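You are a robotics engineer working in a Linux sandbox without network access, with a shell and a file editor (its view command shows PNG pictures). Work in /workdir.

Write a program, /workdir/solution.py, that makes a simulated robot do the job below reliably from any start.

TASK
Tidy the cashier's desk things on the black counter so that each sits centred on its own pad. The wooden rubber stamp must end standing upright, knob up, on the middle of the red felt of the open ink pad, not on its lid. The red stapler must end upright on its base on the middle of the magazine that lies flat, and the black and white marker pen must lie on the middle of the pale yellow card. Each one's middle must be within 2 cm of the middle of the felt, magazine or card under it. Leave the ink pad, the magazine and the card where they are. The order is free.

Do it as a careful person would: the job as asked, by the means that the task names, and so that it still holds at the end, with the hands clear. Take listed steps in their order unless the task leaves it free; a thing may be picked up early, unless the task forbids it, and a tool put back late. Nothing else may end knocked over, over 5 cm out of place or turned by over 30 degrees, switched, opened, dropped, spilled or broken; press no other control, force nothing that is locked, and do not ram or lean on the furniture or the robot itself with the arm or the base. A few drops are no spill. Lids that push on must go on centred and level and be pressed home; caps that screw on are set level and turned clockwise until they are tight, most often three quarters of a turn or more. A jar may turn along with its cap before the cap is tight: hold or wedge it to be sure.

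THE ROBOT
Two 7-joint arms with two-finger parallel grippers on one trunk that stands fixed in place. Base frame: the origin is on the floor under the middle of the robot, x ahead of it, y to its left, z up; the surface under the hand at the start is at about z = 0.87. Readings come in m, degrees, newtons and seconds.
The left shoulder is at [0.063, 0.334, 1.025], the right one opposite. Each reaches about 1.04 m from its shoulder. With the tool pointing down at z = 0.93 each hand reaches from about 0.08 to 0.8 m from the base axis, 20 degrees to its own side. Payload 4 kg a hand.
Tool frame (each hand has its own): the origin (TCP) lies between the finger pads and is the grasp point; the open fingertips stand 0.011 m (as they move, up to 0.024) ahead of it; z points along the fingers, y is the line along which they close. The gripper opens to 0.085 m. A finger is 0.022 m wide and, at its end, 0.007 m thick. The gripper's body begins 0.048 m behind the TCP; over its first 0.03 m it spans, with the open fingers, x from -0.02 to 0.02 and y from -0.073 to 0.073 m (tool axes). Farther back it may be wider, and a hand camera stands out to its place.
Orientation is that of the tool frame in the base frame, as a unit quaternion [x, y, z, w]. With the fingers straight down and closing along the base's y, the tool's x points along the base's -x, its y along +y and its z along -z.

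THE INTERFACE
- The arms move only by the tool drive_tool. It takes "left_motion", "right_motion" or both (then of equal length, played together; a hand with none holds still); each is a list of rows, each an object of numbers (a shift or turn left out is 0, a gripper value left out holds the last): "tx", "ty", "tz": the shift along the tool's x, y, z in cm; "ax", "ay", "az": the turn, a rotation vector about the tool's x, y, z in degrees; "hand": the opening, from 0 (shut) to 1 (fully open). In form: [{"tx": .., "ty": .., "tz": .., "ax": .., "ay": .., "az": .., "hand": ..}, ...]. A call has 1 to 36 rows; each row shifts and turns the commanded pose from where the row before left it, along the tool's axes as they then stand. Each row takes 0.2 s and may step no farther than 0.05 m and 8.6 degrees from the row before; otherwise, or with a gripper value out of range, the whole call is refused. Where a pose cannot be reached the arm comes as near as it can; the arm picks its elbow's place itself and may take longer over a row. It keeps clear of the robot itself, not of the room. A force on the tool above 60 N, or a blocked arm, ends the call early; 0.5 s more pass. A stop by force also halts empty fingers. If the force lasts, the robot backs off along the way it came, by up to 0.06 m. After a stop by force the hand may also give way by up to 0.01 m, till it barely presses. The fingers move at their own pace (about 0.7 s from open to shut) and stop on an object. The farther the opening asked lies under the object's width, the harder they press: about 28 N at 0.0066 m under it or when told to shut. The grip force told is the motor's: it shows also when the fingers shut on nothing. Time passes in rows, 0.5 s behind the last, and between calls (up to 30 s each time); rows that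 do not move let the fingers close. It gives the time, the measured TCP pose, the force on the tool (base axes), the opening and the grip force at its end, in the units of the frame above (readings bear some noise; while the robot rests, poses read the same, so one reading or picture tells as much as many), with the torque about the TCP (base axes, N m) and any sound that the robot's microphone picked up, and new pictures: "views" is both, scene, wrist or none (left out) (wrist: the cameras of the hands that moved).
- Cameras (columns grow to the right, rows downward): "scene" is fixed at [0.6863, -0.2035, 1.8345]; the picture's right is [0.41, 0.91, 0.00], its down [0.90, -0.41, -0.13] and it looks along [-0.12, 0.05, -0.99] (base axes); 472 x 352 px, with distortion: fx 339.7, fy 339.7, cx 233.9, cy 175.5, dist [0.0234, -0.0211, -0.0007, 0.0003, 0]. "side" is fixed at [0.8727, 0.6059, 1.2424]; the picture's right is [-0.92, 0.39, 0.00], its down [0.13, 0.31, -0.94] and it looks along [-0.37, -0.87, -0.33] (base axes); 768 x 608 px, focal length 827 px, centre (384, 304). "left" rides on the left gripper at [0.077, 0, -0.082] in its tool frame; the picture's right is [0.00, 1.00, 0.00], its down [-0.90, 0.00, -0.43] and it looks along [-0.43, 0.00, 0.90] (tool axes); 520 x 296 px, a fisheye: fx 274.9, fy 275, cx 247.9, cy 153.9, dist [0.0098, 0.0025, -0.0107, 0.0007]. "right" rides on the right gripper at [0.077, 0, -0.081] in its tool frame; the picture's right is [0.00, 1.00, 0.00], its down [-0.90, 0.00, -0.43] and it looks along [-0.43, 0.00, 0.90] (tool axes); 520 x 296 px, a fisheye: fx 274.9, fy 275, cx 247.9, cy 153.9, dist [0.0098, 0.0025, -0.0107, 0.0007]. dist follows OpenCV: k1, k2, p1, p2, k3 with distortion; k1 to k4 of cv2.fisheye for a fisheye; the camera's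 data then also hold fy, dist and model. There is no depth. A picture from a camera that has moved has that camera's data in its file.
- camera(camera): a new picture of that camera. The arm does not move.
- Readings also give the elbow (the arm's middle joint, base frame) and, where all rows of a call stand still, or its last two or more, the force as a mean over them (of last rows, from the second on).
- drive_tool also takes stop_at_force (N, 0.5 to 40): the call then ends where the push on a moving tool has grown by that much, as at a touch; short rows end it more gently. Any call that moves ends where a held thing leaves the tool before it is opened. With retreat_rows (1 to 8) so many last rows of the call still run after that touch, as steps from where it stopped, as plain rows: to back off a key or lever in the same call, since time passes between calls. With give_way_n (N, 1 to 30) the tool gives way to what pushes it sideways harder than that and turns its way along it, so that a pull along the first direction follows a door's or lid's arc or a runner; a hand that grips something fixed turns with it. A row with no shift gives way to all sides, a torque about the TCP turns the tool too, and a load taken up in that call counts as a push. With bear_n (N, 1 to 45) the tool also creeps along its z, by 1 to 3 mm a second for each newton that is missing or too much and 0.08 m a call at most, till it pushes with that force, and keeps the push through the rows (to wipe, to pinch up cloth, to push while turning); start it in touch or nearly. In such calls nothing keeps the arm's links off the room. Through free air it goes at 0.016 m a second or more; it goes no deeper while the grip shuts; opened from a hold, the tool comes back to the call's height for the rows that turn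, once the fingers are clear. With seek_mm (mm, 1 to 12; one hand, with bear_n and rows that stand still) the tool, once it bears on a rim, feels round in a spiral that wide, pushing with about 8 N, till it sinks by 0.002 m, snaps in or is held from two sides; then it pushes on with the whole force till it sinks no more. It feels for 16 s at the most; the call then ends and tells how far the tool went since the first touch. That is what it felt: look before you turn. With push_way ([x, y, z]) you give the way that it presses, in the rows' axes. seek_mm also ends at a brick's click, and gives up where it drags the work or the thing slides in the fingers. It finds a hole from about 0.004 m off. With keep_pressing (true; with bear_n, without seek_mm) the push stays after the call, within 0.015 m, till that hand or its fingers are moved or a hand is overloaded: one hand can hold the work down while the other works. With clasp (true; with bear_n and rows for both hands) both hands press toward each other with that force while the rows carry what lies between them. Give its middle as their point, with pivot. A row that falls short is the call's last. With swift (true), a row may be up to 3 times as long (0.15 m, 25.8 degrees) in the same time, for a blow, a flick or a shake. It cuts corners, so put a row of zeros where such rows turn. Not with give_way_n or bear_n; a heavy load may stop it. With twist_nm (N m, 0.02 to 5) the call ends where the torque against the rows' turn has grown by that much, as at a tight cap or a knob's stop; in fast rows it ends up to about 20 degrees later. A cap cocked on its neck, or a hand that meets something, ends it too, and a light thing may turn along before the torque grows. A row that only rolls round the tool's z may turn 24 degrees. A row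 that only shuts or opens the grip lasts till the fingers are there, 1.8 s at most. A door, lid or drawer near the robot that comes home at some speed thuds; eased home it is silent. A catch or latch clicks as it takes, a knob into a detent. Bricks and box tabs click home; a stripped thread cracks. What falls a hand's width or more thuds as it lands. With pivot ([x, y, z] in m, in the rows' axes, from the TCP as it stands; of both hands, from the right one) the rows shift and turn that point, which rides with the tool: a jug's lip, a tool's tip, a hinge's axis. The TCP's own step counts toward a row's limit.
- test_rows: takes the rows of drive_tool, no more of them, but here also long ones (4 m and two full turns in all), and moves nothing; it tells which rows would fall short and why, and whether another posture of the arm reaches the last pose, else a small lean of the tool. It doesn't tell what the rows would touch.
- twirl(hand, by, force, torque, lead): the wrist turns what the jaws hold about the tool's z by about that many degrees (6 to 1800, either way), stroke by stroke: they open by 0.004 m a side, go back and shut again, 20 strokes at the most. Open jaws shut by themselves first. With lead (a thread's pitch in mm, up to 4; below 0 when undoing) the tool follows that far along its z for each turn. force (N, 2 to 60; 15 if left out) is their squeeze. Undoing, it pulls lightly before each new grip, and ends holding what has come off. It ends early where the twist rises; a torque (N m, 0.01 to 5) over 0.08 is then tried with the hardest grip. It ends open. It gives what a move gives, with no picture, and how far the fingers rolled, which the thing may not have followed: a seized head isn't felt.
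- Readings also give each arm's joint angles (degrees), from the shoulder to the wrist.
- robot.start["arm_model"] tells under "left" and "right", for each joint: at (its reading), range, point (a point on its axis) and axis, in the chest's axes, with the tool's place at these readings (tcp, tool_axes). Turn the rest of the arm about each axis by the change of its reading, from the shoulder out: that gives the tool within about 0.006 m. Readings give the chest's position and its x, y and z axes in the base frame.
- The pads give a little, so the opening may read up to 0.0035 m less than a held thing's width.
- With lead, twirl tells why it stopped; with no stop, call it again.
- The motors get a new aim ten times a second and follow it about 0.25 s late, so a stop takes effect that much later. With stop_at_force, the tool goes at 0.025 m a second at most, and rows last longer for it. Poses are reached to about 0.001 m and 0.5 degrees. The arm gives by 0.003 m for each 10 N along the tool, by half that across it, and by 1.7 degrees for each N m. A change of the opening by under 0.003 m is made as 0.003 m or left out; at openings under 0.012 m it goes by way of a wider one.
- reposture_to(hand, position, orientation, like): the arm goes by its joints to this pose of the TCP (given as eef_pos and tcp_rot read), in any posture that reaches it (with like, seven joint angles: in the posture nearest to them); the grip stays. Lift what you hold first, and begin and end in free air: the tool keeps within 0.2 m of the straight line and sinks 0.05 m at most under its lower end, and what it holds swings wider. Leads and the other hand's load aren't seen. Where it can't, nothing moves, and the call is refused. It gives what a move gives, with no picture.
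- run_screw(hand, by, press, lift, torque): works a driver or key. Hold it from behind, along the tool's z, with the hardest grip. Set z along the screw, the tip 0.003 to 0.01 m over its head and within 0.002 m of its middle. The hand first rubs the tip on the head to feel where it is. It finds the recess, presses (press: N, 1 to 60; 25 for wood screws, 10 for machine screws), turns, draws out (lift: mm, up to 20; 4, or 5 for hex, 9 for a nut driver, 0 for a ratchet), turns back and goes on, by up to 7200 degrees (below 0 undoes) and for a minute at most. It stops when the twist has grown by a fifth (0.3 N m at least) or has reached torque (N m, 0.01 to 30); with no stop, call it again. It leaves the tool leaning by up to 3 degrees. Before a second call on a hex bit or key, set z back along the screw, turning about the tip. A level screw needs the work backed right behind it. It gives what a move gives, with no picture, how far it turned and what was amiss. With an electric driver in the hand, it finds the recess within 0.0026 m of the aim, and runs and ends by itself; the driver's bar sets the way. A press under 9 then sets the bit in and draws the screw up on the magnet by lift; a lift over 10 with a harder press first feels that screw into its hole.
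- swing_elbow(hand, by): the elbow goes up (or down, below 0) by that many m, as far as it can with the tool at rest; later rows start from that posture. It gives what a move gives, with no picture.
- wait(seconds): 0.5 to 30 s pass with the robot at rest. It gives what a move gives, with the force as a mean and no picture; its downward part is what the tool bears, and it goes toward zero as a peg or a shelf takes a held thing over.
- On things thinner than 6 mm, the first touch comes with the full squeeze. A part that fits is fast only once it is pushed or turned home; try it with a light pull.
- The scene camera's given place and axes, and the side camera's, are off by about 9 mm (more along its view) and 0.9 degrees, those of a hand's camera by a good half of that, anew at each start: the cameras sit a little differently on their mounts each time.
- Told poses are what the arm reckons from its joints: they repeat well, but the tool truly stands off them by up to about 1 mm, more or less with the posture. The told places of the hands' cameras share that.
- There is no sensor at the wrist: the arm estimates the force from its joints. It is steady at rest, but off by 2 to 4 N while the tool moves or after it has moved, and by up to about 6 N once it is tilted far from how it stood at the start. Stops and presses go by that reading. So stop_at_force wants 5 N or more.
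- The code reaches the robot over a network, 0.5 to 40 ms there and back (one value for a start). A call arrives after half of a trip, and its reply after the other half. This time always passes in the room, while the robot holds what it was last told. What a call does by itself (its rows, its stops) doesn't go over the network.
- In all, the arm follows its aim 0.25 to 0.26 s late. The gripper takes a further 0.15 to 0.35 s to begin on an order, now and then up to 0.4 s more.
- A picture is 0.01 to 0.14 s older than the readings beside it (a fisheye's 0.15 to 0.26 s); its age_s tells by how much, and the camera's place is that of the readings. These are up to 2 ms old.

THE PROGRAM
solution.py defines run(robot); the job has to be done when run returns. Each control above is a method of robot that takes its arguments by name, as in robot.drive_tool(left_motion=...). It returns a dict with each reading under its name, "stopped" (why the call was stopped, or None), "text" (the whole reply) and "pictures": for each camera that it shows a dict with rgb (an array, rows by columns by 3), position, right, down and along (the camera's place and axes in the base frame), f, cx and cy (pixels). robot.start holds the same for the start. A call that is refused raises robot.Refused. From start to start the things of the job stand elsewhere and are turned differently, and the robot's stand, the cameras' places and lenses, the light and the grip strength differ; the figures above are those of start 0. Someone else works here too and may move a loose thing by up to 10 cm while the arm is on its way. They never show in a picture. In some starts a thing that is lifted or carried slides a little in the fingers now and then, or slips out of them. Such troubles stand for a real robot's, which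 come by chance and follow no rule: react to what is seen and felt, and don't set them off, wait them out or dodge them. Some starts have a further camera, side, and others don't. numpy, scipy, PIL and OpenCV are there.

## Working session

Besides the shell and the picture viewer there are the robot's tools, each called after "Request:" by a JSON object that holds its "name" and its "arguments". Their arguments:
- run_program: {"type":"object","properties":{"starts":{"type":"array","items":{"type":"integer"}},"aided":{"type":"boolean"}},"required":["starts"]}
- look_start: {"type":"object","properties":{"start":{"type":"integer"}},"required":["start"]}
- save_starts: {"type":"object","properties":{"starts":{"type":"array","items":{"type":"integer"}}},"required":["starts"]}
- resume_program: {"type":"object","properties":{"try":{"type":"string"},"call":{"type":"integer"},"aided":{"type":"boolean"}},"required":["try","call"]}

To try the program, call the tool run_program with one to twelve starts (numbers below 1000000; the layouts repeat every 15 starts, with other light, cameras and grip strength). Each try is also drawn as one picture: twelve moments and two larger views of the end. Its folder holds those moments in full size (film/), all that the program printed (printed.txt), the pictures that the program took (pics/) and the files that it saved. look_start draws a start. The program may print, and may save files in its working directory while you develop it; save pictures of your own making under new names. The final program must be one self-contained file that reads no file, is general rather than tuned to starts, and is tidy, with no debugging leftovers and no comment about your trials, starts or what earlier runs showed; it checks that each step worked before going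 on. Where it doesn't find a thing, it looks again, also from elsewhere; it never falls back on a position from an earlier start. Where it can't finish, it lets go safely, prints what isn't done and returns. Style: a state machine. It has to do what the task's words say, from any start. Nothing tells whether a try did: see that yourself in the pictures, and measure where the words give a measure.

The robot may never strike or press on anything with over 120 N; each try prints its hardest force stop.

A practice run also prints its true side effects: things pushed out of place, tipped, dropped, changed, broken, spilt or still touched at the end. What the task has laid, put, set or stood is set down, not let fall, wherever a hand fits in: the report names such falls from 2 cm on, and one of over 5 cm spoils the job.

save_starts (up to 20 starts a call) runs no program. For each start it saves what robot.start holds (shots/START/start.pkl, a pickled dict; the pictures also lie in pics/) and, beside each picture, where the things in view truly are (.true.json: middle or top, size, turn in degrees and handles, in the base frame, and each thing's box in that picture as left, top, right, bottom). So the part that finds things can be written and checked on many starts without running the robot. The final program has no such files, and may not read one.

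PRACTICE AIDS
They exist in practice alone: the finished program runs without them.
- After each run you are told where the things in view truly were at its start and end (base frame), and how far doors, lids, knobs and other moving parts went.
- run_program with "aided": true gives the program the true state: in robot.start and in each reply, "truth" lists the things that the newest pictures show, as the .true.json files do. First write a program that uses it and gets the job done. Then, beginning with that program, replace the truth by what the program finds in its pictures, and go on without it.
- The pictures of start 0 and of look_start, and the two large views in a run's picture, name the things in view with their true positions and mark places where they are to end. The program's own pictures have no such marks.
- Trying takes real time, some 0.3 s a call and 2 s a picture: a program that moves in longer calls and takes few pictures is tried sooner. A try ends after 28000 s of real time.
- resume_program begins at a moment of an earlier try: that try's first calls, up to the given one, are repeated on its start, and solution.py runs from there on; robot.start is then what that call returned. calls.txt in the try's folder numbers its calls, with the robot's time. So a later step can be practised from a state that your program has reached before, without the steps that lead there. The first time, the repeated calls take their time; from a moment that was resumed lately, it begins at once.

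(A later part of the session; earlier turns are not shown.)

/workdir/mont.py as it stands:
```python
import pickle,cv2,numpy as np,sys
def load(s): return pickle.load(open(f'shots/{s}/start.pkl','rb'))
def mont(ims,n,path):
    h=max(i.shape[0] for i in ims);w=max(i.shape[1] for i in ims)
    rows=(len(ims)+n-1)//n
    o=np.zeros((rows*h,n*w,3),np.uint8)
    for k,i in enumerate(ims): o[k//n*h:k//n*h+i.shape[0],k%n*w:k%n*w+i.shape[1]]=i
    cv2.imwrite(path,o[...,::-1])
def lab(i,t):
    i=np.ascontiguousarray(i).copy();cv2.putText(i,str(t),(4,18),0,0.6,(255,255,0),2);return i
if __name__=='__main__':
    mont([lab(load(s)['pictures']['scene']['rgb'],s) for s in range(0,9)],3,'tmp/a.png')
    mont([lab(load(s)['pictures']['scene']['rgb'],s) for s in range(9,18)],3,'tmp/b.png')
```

```bash
cd /workdir; python3 -c "
from mont import *
mont([lab(load(s)['pictures']['side']['rgb'],s) for s in (1,4,7,13)],2,'tmp/a.png')
for s in range(20):
    p=load(s)['pictures']['side'];print(s,p['position'],p['along'],p['f'])
"
```

```text
0 [0.8727 0.6059 1.2424] [-0.3702 -0.8675 -0.3322] 827.3
1 [0.8876 0.5935 1.1822] [-0.3752 -0.8857 -0.2733] 744.2
2 [0.8441 0.6322 1.1988] [-0.3393 -0.8992 -0.2764] 835.2
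3 [0.4636 0.5898 1.3455] [ 0.0755 -0.8811 -0.4669] 675.6
4 [ 1.0471 -0.7481  1.3147] [-0.6142  0.6713 -0.4149] 732.7
5 [0.6588 0.6312 1.2768] [-0.1448 -0.9173 -0.371 ] 658.5
6 [ 0.1531 -0.8202  1.263 ] [ 0.4567  0.8357 -0.3049] 690.4
7 [ 0.873  -0.8723  1.1791] [-0.3969  0.8791 -0.264 ] 764.1
8 [0.8183 0.9469 1.4676] [-0.291  -0.8705 -0.3969] 835.2
9 [0.9458 0.5938 1.2989] [-0.4551 -0.7936 -0.4037] 752.5
10 [0.9106 0.6359 1.3947] [-0.4118 -0.7751 -0.4791] 691.1
11 [ 0.9059 -0.8287  1.2508] [-0.4356  0.826  -0.3578] 744.1
12 [ 0.1608 -0.8642  1.3671] [ 0.3758  0.8182 -0.4352] 724.5
13 [0.759  0.7272 1.1769] [-0.2185 -0.9446 -0.2448] 835.2
14 [0.6741 0.7417 1.1572] [-0.1961 -0.9546 -0.2243] 675.9
15 [0.8841 0.5585 1.3554] [-0.3701 -0.8025 -0.4679] 766.2
16 [0.6526 0.6271 1.3027] [-0.0844 -0.9069 -0.4128] 713.2
17 [0.818  0.6282 1.1471] [-0.3133 -0.9239 -0.2196] 813.6
18 [-0.1336 -0.6894  1.2602] [ 0.7514  0.5697 -0.333 ] 709.9
19 [0.6892 0.671  1.3014] [-0.2361 -0.8752 -0.4223] 656.2
```

View /workdir/tmp/a.png

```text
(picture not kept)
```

```bash
cd /workdir; cat > kin.py <<'E'
import numpy as np
from scipy.spatial.transform import Rotation as Rot
class Kin:
    def __init__(s,start,h):
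        m=start['arm_model'][h]; C=np.array(start['chest axes']).T; c=np.array(start['chest position'])
        s.at=np.radians(m['at']); s.lim=np.radians(m['range']); s.pt=np.array(m['point'])@C.T+c; s.ax=np.array(m['axis'])@C.T
        s.ax/=np.linalg.norm(s.ax,axis=1)[:,None]
        s.tcp=C@m['tcp']+c; s.R=C@np.array(m['tool_axes']).T
    def fk(s,q):
        R=np.eye(3);t=np.zeros(3);P=[];A=[]
        Rs=Rot.from_rotvec(s.ax*(q-s.at)[:,None]).as_matrix()
        for i in range(7):
            P.append(R@s.pt[i]+t);A.append(R@s.ax[i])
            t=t+R@(s.pt[i]-Rs[i]@s.pt[i]);R=R@Rs[i]
        return R@s.tcp+t,R@s.R,np.array(P),np.array(A)
    def ik(s,p,R,q,n=100,lim=False):
        q=q.copy()
        for _ in range(n):
            p0,R0,P,A=s.fk(q)
            e=np.r_[p-p0,.3*Rot.from_matrix(R@R0.T).as_rotvec()]
            J=np.vstack([np.cross(A,p0-P).T,.3*A.T]);J[:,2]=0
            d=J.T@np.linalg.solve(J@J.T+1e-4*np.eye(6),e)
            q+=d*min(1,.3/max(abs(d).max(),1e-9))
            if lim:q=np.clip(q,*s.lim.T)
            if np.linalg.norm(e)<1e-4:break
        return q,np.linalg.norm(e)
def down(yaw): return Rot.from_euler('z',yaw,degrees=True).as_matrix()@np.diag([-1.,1,-1])
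if __name__=='__main__':
    from mont import load
    np.set_printoptions(precision=3,suppress=True,linewidth=150)
    for st in (0,1):
      d=load(st)
      for h,sg in(('left',1),('right',-1)):
        k=Kin(d,h); p,R,P,A=k.fk(np.zeros(7))
        if st==0: print(h,p,R.round(2).tolist());print(np.c_[P,A])
        for yaw in (-90,0,90,180):
            q,e=k.ik(np.array([.55,sg*.334,1.0]),down(yaw),np.radians([0,20,0,70,0,90,0.]));print(h,yaw,np.degrees(q).round(),round(e,4))
E
python3 kin.py; python3 -c "
from mont import *
mont([cv2.resize(lab(load(s)['pictures']['side']['rgb'],s),None,fx=.75,fy=.75,interpolation=cv2.INTER_AREA) for s in (6,8,12,18)],2,'tmp/a.png')"
```

```text
left [0.06  0.328 2.069] [[-1.0, 0.0, -0.0], [-0.0, -1.0, -0.0], [-0.0, -0.0, 1.0]]
[[ 0.06   0.33   0.896  0.     0.    -1.   ]
 [ 0.06   0.335  1.025 -0.     1.     0.   ]
 [ 0.06   0.342  1.235  0.    -0.     1.   ]
 [ 0.06   0.335  1.446 -0.     1.    -0.   ]
 [ 0.06   0.329  1.654 -0.     0.     1.   ]
 [ 0.06   0.329  1.76  -0.     1.    -0.   ]
 [ 0.06   0.329  1.927 -0.    -0.     1.   ]]
left -90 [ -1.  27.   0.  80.   0.  73. -89.] 0.0
left 0 [ -1.  27.   0.  80.   0.  73. 181.] 0.0001
left 90 [-1. 27.  0. 80.  0. 73. 91.] 0.0001
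left 180 [-1. 27.  0. 80.  0. 73.  1.] 0.0
right [ 0.06  -0.329  2.069] [[-1.0, 0.0, 0.0], [-0.0, -1.0, 0.0], [0.0, 0.0, 1.0]]
[[ 0.06  -0.33   0.896  0.     0.     1.   ]
 [ 0.06  -0.335  1.025  0.     1.     0.   ]
 [ 0.06  -0.342  1.235 -0.    -0.    -1.   ]
 [ 0.06  -0.335  1.446  0.     1.    -0.   ]
 [ 0.06  -0.329  1.654 -0.    -0.    -1.   ]
 [ 0.06  -0.329  1.76  -0.     1.    -0.   ]
 [ 0.06  -0.329  1.927 -0.    -0.    -1.   ]]
right -90 [-1. 27.  0. 80.  0. 73. 91.] 0.0001
right 0 [  -1.   27.    0.   80.    0.   73. -179.] 0.0001
right 90 [ -1.  27.   0.  80.   0.  73. -89.] 0.0
right 180 [-1. 27.  0. 80.  0. 73.  1.] 0.0
left -90 [ -1.  27.   0.  80.  -0.  73. -89.] 0.0
left 0 [  -1.   27.    0.   80.   -0.   73. -179.] 0.0001
left 90 [-1. 27.  0. 80. -0. 73. 91.] 0.0001
left 180 [-1. 27.  0. 80. -0. 73.  1.] 0.0
right -90 [-1. 27.  0. 80. -0. 73. 91.] 0.0001
right 0 [ -1.  27.   0.  80.  -0.  73. 181.] 0.0001
right 90 [ -1.  27.   0.  80.  -0.  73. -89.] 0.0
right 180 [-1. 27.  0. 80. -0. 73.  1.] 0.0
```

View /workdir/tmp/a.png

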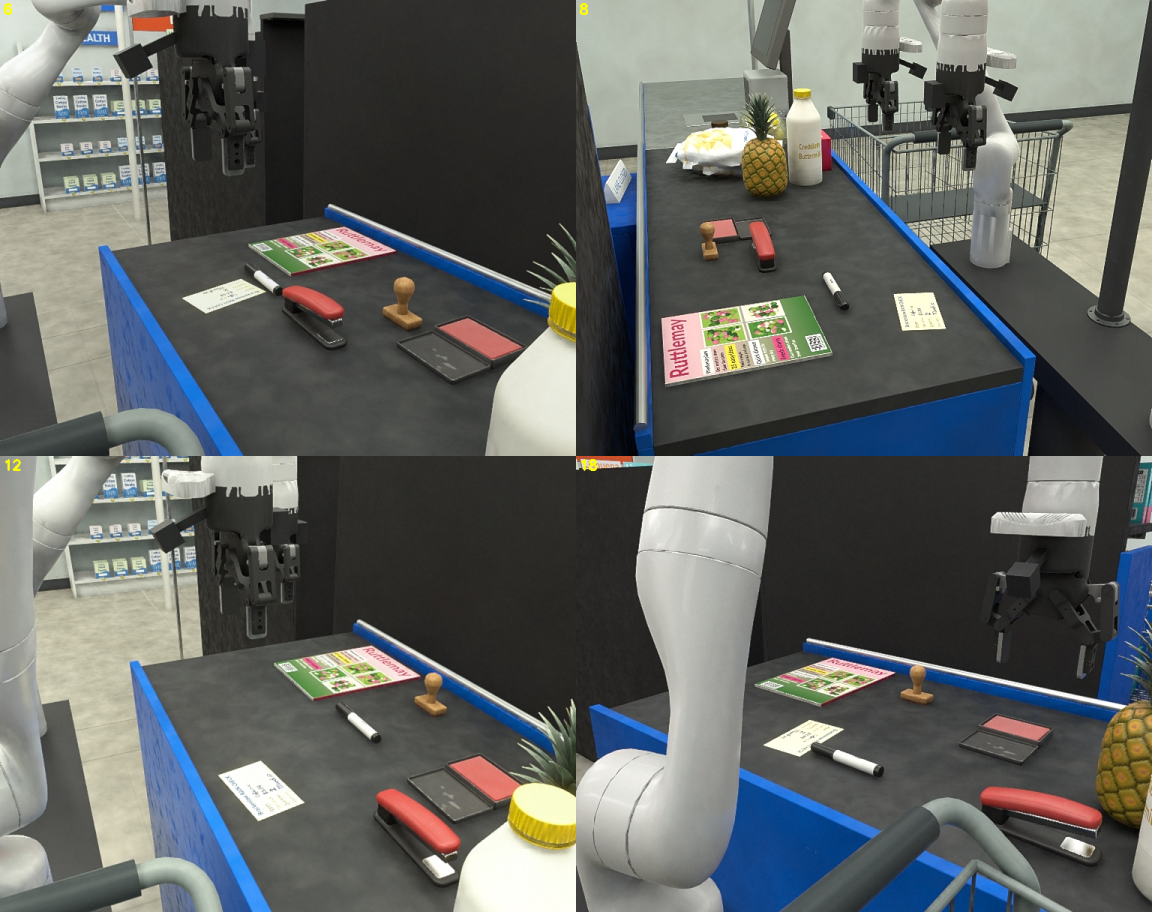

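```bash
cd /workdir; cat > exlib.py <<'E'
import numpy as np, pickle
from scipy.spatial.transform import Rotation as Rot
FLIP=np.diag([1.,-1,-1])
SH={'left':np.array([.06,.33]),'right':np.array([.06,-.33])}
def rot(p):
    return Rot.from_rotvec([p[4],-p[3],0],degrees=True).as_matrix()@Rot.from_euler('z',p[5],degrees=True).as_matrix()@FLIP
class Bot:
    def __init__(s,robot):
        s.r=robot;s.last=robot.start;s.log=[]
    def pose(s,h):
        R=Rot.from_quat(s.last[h+'_tcp_rot']).as_matrix();p=np.array(s.last[h+'_eef_pos'])
        z=R[:,2];a=np.degrees(np.arccos(-z[2].clip(-1,1)));l=z[:2]/max(np.linalg.norm(z[:2]),1e-9)*a
        x=Rot.from_rotvec([l[1],-l[0],0],degrees=True).inv().apply(R[:,0])
        d=p[:2]-SH[h];az=np.degrees(np.arctan2(d[1],d[0]))
        mid=az+s.last[h+'_joint angles'][6]*(-1 if h=='left' else 1)
        hd=(np.degrees(np.arctan2(x[1],x[0]))-mid+180)%360-180+mid
        return np.r_[p,l,hd]
    def rows(s,a,b,grip=None,step=.04):
        n=int(max(np.linalg.norm(b[:3]-a[:3])/step,np.linalg.norm(b[3:]-a[3:])/7))+1
        out=[];P=np.linspace(a,b,n+1)
        for u,v in zip(P,P[1:]):
            R=rot(u);t=R.T@(v[:3]-u[:3])*100;w=Rot.from_matrix(R.T@rot(v)).as_rotvec(degrees=True)
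            r=dict(zip('tx ty tz ax ay az'.split(),map(float,np.r_[t,w])))
            if grip is not None:r['hand']=grip
            out.append(r)
        return out
    def note(s,h,r,tag=''):
        s.last=r
        print(tag,h,'t',r['t'],s.pose(h).round(4).tolist(),'J',r[h+'_joint angles'],'F',r[h+'_force'],'gap',r[h+'_finger_gap'],r[h+'_grip_force'],r['stopped'])
    def go(s,h,b,grip=None,step=.04,**k):
        rows=s.rows(s.pose(h),np.array(b,float),grip,step)
        for i in range(0,len(rows),36):
            s.note(h,s.r.drive_tool(**{h+'_motion':rows[i:i+36]},**k),'go')
    def grip(s,h,g): s.note(h,s.r.drive_tool(**{h+'_motion':[{'hand':g}]}),'grip')
    def snap(s,c):
        r=s.r.camera(camera=c);r=dict(r);r['cam']=c;r['last']={k:v for k,v in s.last.items() if k!='pictures'};s.log.append(r)
        pickle.dump(s.log,open('log.pkl','wb'));return r
E
cat exlib.py > solution.py; cat >> solution.py <<'E'
def run(robot):
    b=Bot(robot)
    b.go('left',[.40,.25,1.2,0,0,b.pose('left')[5]+40])
    print(b.last['text'])
    p=b.pose('right');p[2]=1.22;b.go('right',p)
    r=robot.test_rows(right_motion=[{'tx':-60},{'az':90}]);print({k:v for k,v in r.items() if k!='pictures'})
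    b.go('right',[.45,-.3,1.2,0,0,0]); r=b.snap('right');print({k:v for k,v in r.items() if k not in('pictures','last','truth')})
    b.note('right',robot.reposture_to(hand='right',position=[.45,-.3,1.2],orientation=Rot.from_matrix(rot([0,0,0,0,0,0])).as_quat().tolist(),like=[0,10,0,70,0,100,0]),'rep')
    b.snap('scene')
    for p in ([.58,-.25,1.2,25,0,0],[.6,-.1,1.15,25,10,60],[.6,-.1,1.15,10,0,-50],[.527,-.255,1.0,0,0,90],[.527,-.255,.98,0,0,0],[.527,-.255,.98,0,0,-90],[.47,-.255,.96,60,0,0],[.51,-.024,1.0,0,0,0],[.51,-.024,.95,0,0,90],[.51,-.024,.95,0,0,0],[.65,-.2,1.0,0,0,0],[.78,-.356,1.0,25,0,0],[.75,-.356,.95,65,0,0],[.5,-.3,1.2,0,0,0]):
        b.go('right',p);b.snap('right')
    for p in ([.58,.05,1.2,25,0,0],[.6,.05,1.15,25,-10,-80],[.6,.1,1.15,10,0,50],[.7,.08,1.0,20,0,0]):
        b.go('left',p);b.snap('left')
    for g in (.6,.4,.2,0):
        b.grip('left',g);b.snap('left');b.snap('side')
    b.go('left',[.5,.12,.92,0,0,0])
    for g in (0,.2,.4,.6,1):
        b.grip('left',g)
        b.go('left',[.5,.12,.87,0,0,0],step=.002,stop_at_force=6);print(b.last['text'][:0])
        b.go('left',[.5,.12,.91,0,0,0])
    b.go('left',[.55,.14,1.0,0,0,55])
    for g in (1,.6,.3):
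        b.grip('left',g);b.snap('side')
E
```

```text
(no output)
```

Request:
{"name": "run_program", "arguments": {"starts": [0], "aided": true}}

```text
start 0: the program ran to its end; ended at 107 s after 78 calls; force stops 0; side effects: none; picture: runs/002_start0/film.png
truly, at the start (base frame, m): rubber stamp middle [0.807, -0.356, 0.909], turned 90.0 degrees; ink pad top [0.716, -0.37, 0.884], turned 90.0 degrees; stapler middle [0.527, -0.255, 0.886], turned 90.0 degrees; ruttlemay magazine middle [0.73, 0.08, 0.873], turned 90.0 degrees; marker pen middle [0.51, -0.024, 0.879], turned 90.0 degrees; rain check card middle [0.672, -0.202, 0.87], turned -151.0 degrees; lid middle [0.445, -0.665, 1.123], turned -170.0 degrees; stapler arm middle [0.527, -0.254, 0.911], turned to -0.0 degrees (shut 0.0, open 9.0); buttermilk bottle middle [0.445, -0.665, 0.999], turned -170.0 degrees; pineapple middle [0.57, -0.6, 1.005], turned 90.0 degrees; ink pad middle [0.68, -0.37, 0.878], turned 90.0 degrees
truly, at the end (base frame, m): rubber stamp middle [0.807, -0.356, 0.909], turned 90.0 degrees; ink pad top [0.716, -0.37, 0.884], turned 90.0 degrees; stapler middle [0.527, -0.255, 0.886], turned 90.0 degrees; ruttlemay magazine middle [0.73, 0.08, 0.873], turned 90.0 degrees; marker pen middle [0.51, -0.024, 0.879], turned 90.0 degrees; rain check card middle [0.672, -0.202, 0.87], turned -151.0 degrees; stapler arm middle [0.527, -0.254, 0.911], turned to -0.0 degrees (shut 0.0, open 9.0); lid middle [0.445, -0.665, 1.123], turned -170.0 degrees; ink pad middle [0.68, -0.37, 0.878], turned 90.0 degrees; pineapple middle [0.57, -0.6, 1.005], turned 90.0 degrees; buttermilk bottle middle [0.445, -0.665, 0.999], turned -170.0 degrees
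truly, parts that move: stapler arm turns from 0 (shut) to 9 (open) degrees: -0 at the start, -0 to -0 on the way, -0 at the end
[38.7, 31.8, 20.5, 91.2, -12.3, 58.9, -14.8] F [0.2, 0.7, 1.8] gap 0.0168 0.1 None
grip left t 86.7 [0.4998, 0.1199, 0.9102, 0.3438, 0.0, 0.0] J [38.7, 31.8, 20.5, 91.1, -12.3, 58.9, -14.8] F [0.4, 0.5, 1.7] gap 0.0341 0.0 None
go left t 89.7 [0.5001, 0.1198, 0.8925, 0.0, 0.2292, 0.0] J [38.2, 33.5, 19.9, 91.8, -12.7, 57.1, -14.4] F [-0.3, 0.7, 2.8] gap 0.0341 0.1 stopped in row 12 (left hand): the force on the tool changed by as much as was asked; the commanded pose now lies on the row's line, as far along as the tool got

go left t 90.4 [0.5001, 0.1201, 0.9097, -0.2288, -0.344, 0.1146] J [37.9, 32.1, 19.9, 90.6, -12.5, 59.5, -14.4] F [-0.2, -0.7, 1.0] gap 0.0341 0.0 None
grip left t 91.5 [0.4998, 0.1201, 0.9101, -0.1142, -0.3439, 0.1146] J [37.9, 32.0, 19.9, 90.7, -12.5, 59.5, -14.5] F [-0.9, 0.0, 1.6] gap 0.0508 0.1 None
go left t 94.8 [0.5, 0.1201, 0.8903, 0.0, 0.1146, 0.0] J [38.0, 33.6, 19.6, 92.1, -12.7, 56.5, -14.4] F [-1.1, -0.1, 2.3] gap 0.0508 0.0 stopped in row 14 (left hand): the force on the tool changed by as much as was asked; the commanded pose now lies on the row's line, as far along as the tool got

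go left t 95.5 [0.4996, 0.12, 0.91, 0.2292, 0.1146, -0.0] J [38.3, 31.9, 19.9, 90.8, -11.9, 59.3, -15.1] F [-0.8, -0.5, 1.2] gap 0.0508 0.1 None
grip left t 96.8 [0.4996, 0.12, 0.91, 0.2292, 0.1146, -0.0] J [38.3, 31.9, 19.9, 90.8, -11.9, 59.3, -15.1] F [-0.7, -0.6, 1.4] gap 0.0848 0.2 None
go left t 101.0 [0.4997, 0.12, 0.8806, -0.1146, -0.2292, 0.0] J [37.3, 34.2, 18.8, 93.0, -13.1, 54.9, -14.0] F [-0.5, -0.2, 2.8] gap 0.0852 0.3 stopped in row 18 (left hand): the force on the tool changed by as much as was asked; the commanded pose now lies on the row's line, as far along as the tool got

go left t 101.7 [0.5, 0.1201, 0.9101, 0.1149, -0.3437, 0.1146] J [37.5, 31.8, 19.3, 90.8, -12.1, 59.2, -14.8] F [-0.1, -1.4, 2.3] gap 0.0848 0.1 None
go left t 103.8 [0.5501, 0.1396, 0.9995, -0.2072, 0.1508, 54.7699] J [39.6, 33.8, 33.3, 72.6, -18.0, 79.0, -62.1] F [-0.1, 0.0, 1.6] gap 0.0848 0.0 None
grip left t 104.5 [0.5499, 0.1397, 0.9993, -0.2069, 0.151, 54.6156] J [39.6, 33.8, 33.3, 72.7, -18.0, 78.9, -62.0] F [-0.2, -0.1, 1.8] gap 0.0848 0.1 None
grip left t 105.7 [0.5499, 0.1396, 0.9993, -0.2069, 0.151, 54.6156] J [39.6, 33.8, 33.3, 72.7, -18.0, 78.9, -62.0] F [-0.2, 0.0, 1.7] gap 0.0508 0.0 None
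grip left t 107.0 [0.5499, 0.1396, 0.9993, -0.2069, 0.151, 54.6156] J [39.6, 33.8, 33.3, 72.7, -18.0, 78.9, -62.0] F [0.0, -0.2, 1.6] gap 0.026 0.0 None
```

```bash
cd /workdir; ls runs/002_start0 runs/002_start0/pics | head -30; grep -v '^$' runs/002_start0/printed.txt | head -62 | cut -c1-420 | sed 's/ gap.*//' | awk 'NR<3||NR>19'; python3 -c "
from mont import *
L=pickle.load(open('runs/002_start0/log.pkl','rb'))
ims=[lab(r['pictures'][r['cam']]['rgb'],i) for i,r in enumerate(L) if r['cam'] in('left','right')]
mont(ims[:12],3,'tmp/a.png');mont(ims[12:],3,'tmp/b.png')"
```

```text
runs/002_start0:
calls.txt
film
film.png
log.pkl
pics
printed.txt
solution.py

runs/002_start0/pics:
000_left.json
000_left.png
000_right.json
000_right.png
000_scene.json
000_scene.png
000_side.json
000_side.png
006_right.json
006_right.png
008_scene.json
008_scene.png
010_right.json
010_right.png
012_right.json
012_right.png
015_right.json
015_right.png
017_right.json
017_right.png
go left t 1.9 [0.3996, 0.2506, 1.1998, 0.0787, -0.2153, -139.8673] J [23.0, 5.3, 11.9, 72.7, -1.3, 101.9, 128.4] F [0.1, -1.9, 1.7]
t: 1.9
chest position: [0.0001, -0.0001, 1.0248]
chest axes: [[1.0, 0.0001, 0.0], [-0.0001, 1.0, 0.0], [0.0, 0.0, 1.0]]
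go right t 2.8 [0.3913, -0.3775, 1.2197, 0.2292, 0.0002, -179.8854] J [59.8, 17.1, 98.1, 71.8, -18.1, 109.5, -147.6] F [-0.5, 0.2, 0.5]
{'stopped': None, 'text': 'right hand would fall short: row 1, 2 (row 1: joint 6, 7 at its end (1 is at the shoulder); short by 0.422 m and 1.0 degrees; no clear posture reaches the last pose from here)', 'right hand would fall short': 'row 1, 2 (row 1: joint 6, 7 at its end (1 is at the shoulder); short by 0.422 m and 1.0 degrees; no clear posture reaches the last pose from here)', 'truth': [{'name': 'rubber stamp',
go right t 8.5 [0.4502, -0.3001, 1.1992, -0.4584, 0.0009, -0.2292] J [37.2, 14.0, 47.3, 65.9, -10.5, 104.8, 6.4] F [0.1, -1.2, -0.3]
{'stopped': None, 'text': 'taken', 'taken': '', 'cam': 'right'}
rep right t 11.3 [0.4497, -0.3004, 1.2002, 0.0007, -0.3438, 0.2292] J [5.2, 11.6, 1.1, 65.0, 0.1, 103.4, -3.9] F [0.0, 0.1, -0.6]
go right t 12.7 [0.5802, -0.2503, 1.2005, 24.9587, 0.2955, -0.2348] J [10.6, 11.9, -0.6, 69.9, 4.6, 73.7, -11.7] F [-0.4, -0.8, 0.8]
go right t 15.1 [0.5997, -0.1, 1.1494, 25.1666, 9.8514, 59.9868] J [14.5, 19.0, -13.6, 71.2, 7.4, 63.5, 32.0] F [0.1, -0.8, 0.5]
go right t 18.8 [0.6004, -0.0998, 1.1495, 9.8566, -0.0601, -50.2492] J [28.5, 34.0, 8.7, 41.2, -1.2, 96.0, -72.1] F [-1.2, 0.1, 0.9]
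go right t 23.5 [0.528, -0.2552, 1.0002, -0.1621, -0.0002, 90.1621] J [-4.2, 26.2, -20.3, 82.9, 9.3, 72.5, 73.1] F [0.1, 0.3, 0.1]
go right t 26.6 [0.5268, -0.2545, 0.9789, 0.1146, 0.0002, 0.2292] J [9.0, 25.4, 0.0, 86.3, 0.0, 68.2, -8.9] F [0.0, 0.2, 0.7]
go right t 29.8 [0.5261, -0.2542, 0.9803, 0.0002, 0.3239, -90.081] J [22.2, 25.7, 20.2, 86.9, -9.6, 69.0, -90.5] F [0.1, -0.2, 1.0]
go right t 35.1 [0.4812, -0.2553, 0.9635, 49.1015, -0.3595, -16.0465] J [38.9, 6.9, 18.8, 144.8, 141.2, 22.7, -174.6] F [0.8, -1.2, -0.2]
go right t 39.1 [0.5088, -0.0237, 1.0009, 0.1146, 0.0002, 0.2292] J [29.9, 34.4, -8.0, 67.5, 4.6, 78.4, -37.3] F [0.7, -0.5, 0.1]
go right t 42.2 [0.5107, -0.0242, 0.9495, 0.243, -0.0814, 89.8379] J [19.2, 39.3, -28.2, 72.7, 18.5, 72.3, 42.4] F [-0.5, 1.1, -0.5]
go right t 45.4 [0.5104, -0.0243, 0.9493, -0.2295, 0.3435, 0.1146] J [30.5, 36.5, -6.1, 73.3, 3.5, 70.5, -36.4] F [-0.6, 0.8, 0.1]
go right t 47.1 [0.6501, -0.1995, 1.001, -0.2292, -0.2292, 0.0] J [10.7, 44.0, -4.3, 49.3, 3.1, 87.0, -13.9] F [-0.3, 0.3, 1.1]
go right t 48.8 [0.7801, -0.355, 1.0003, 25.0701, -0.0898, 0.1174] J [-4.7, 42.0, -4.7, 58.8, 2.9, 54.3, 0.8] F [-0.3, 0.1, 0.0]
go right t 51.1 [0.75, -0.3568, 0.9497, 65.2501, 0.0436, -0.1361] J [-6.0, 38.3, -2.9, 113.3, 4.3, -36.7, -0.5] F [0.1, -1.7, 0.0]
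go right t 54.2 [0.5001, -0.2998, 1.2011, 0.1146, -0.1146, 0.0] J [0.6, 19.4, -5.7, 54.3, 2.1, 106.2, -5.3] F [-0.1, 0.0, -0.4]
go left t 58.9 [0.5802, 0.0495, 1.1991, 24.4853, 0.3716, 0.1173] J [49.3, 25.6, 27.1, 52.0, -0.2, 82.9, -26.9] F [-0.2, 1.2, 1.5]
go left t 61.9 [0.6001, 0.0503, 1.1488, 25.3138, -10.1653, -80.3204] J [35.1, 21.2, 10.0, 67.7, -1.6, 64.2, 53.9] F [-0.2, 0.2, 1.5]
go left t 66.2 [0.5996, 0.1001, 1.1512, 10.1711, 0.1971, 50.145] J [38.5, 35.1, 34.8, 42.2, -17.3, 97.1, -64.4] F [0.0, -0.4, -0.1]
go left t 68.5 [0.7, 0.0791, 0.9991, 19.8101, -0.3455, -0.0] J [35.4, 42.4, 23.7, 58.0, -10.5, 63.2, -16.9] F [-1.1, 0.7, 0.3]
grip left t 69.8 [0.7, 0.079, 0.9991, 19.923, -0.3455, 0.0] J [35.4, 42.4, 23.7, 58.0, -10.5, 63.2, -16.9] F [-1.2, 0.9, 0.3]
grip left t 70.9 [0.7, 0.079, 0.9991, 19.923, -0.3455, 0.0] J [35.4, 42.4, 23.7, 58.0, -10.5, 63.2, -16.9] F [-1.1, 0.8, 0.5]
grip left t 72.3 [0.7, 0.079, 0.9991, 19.923, -0.3455, 0.0] J [35.4, 42.4, 23.7, 58.0, -10.5, 63.2, -16.9] F [-1.0, 1.0, 0.4]
grip left t 73.6 [0.7, 0.079, 0.9991, 19.923, -0.3455, 0.0] J [35.4, 42.4, 23.7, 58.0, -10.5, 63.2, -16.9] F [-1.0, 0.7, 0.6]
go left t 75.5 [0.4988, 0.1203, 0.9205, -0.1146, 0.3438, 0.0] J [39.2, 31.5, 21.3, 89.7, -12.2, 61.5, -14.9] F [-0.7, 0.5, 2.1]
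grip left t 76.2 [0.4993, 0.1201, 0.9206, -0.2292, 0.3438, 0.0] J [39.2, 31.5, 21.3, 89.5, -12.2, 61.6, -14.9] F [-0.6, 0.6, 1.7]
go left t 80.3 [0.4994, 0.1203, 0.8935, 0.0, -0.3438, 0.0] J [38.2, 33.2, 20.2, 92.3, -13.4, 56.8, -13.7] F [-0.4, 0.0, 3.8]
go left t 81.1 [0.5007, 0.1196, 0.9104, 0.0, 0.2292, -0.0] J [38.7, 32.2, 20.7, 90.3, -12.4, 59.8, -14.7] F [0.2, -0.8, 2.5]
grip left t 82.2 [0.5002, 0.1203, 0.9097, -0.1146, 0.2292, -0.0] J [38.7, 32.3, 20.7, 90.5, -12.4, 59.7, -14.6] F [-0.4, -0.2, 2.7]
go left t 84.9 [0.5002, 0.1202, 0.8936, -0.1146, 0.2292, 0.0] J [38.4, 33.4, 20.2, 91.7, -12.9, 57.3, -14.3] F [-0.2, -0.1, 3.5]
go left t 85.6 [0.4995, 0.1201, 0.91, 0.3438, 0.0, 0.0] J [38.7, 31.8, 20.5, 91.2, -12.3, 58.9, -14.8] F [0.2, 0.7, 1.8]
grip left t 86.7 [0.4998, 0.1199, 0.9102, 0.3438, 0.0, 0.0] J [38.7, 31.8, 20.5, 91.1, -12.3, 58.9, -14.8] F [0.4, 0.5, 1.7]
go left t 89.7 [0.5001, 0.1198, 0.8925, 0.0, 0.2292, 0.0] J [38.2, 33.5, 19.9, 91.8, -12.7, 57.1, -14.4] F [-0.3, 0.7, 2.8]
go left t 90.4 [0.5001, 0.1201, 0.9097, -0.2288, -0.344, 0.1146] J [37.9, 32.1, 19.9, 90.6, -12.5, 59.5, -14.4] F [-0.2, -0.7, 1.0]
grip left t 91.5 [0.4998, 0.1201, 0.9101, -0.1142, -0.3439, 0.1146] J [37.9, 32.0, 19.9, 90.7, -12.5, 59.5, -14.5] F [-0.9, 0.0, 1.6]
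go left t 94.8 [0.5, 0.1201, 0.8903, 0.0, 0.1146, 0.0] J [38.0, 33.6, 19.6, 92.1, -12.7, 56.5, -14.4] F [-1.1, -0.1, 2.3]
go left t 95.5 [0.4996, 0.12, 0.91, 0.2292, 0.1146, -0.0] J [38.3, 31.9, 19.9, 90.8, -11.9, 59.3, -15.1] F [-0.8, -0.5, 1.2]
grip left t 96.8 [0.4996, 0.12, 0.91, 0.2292, 0.1146, -0.0] J [38.3, 31.9, 19.9, 90.8, -11.9, 59.3, -15.1] F [-0.7, -0.6, 1.4]
```

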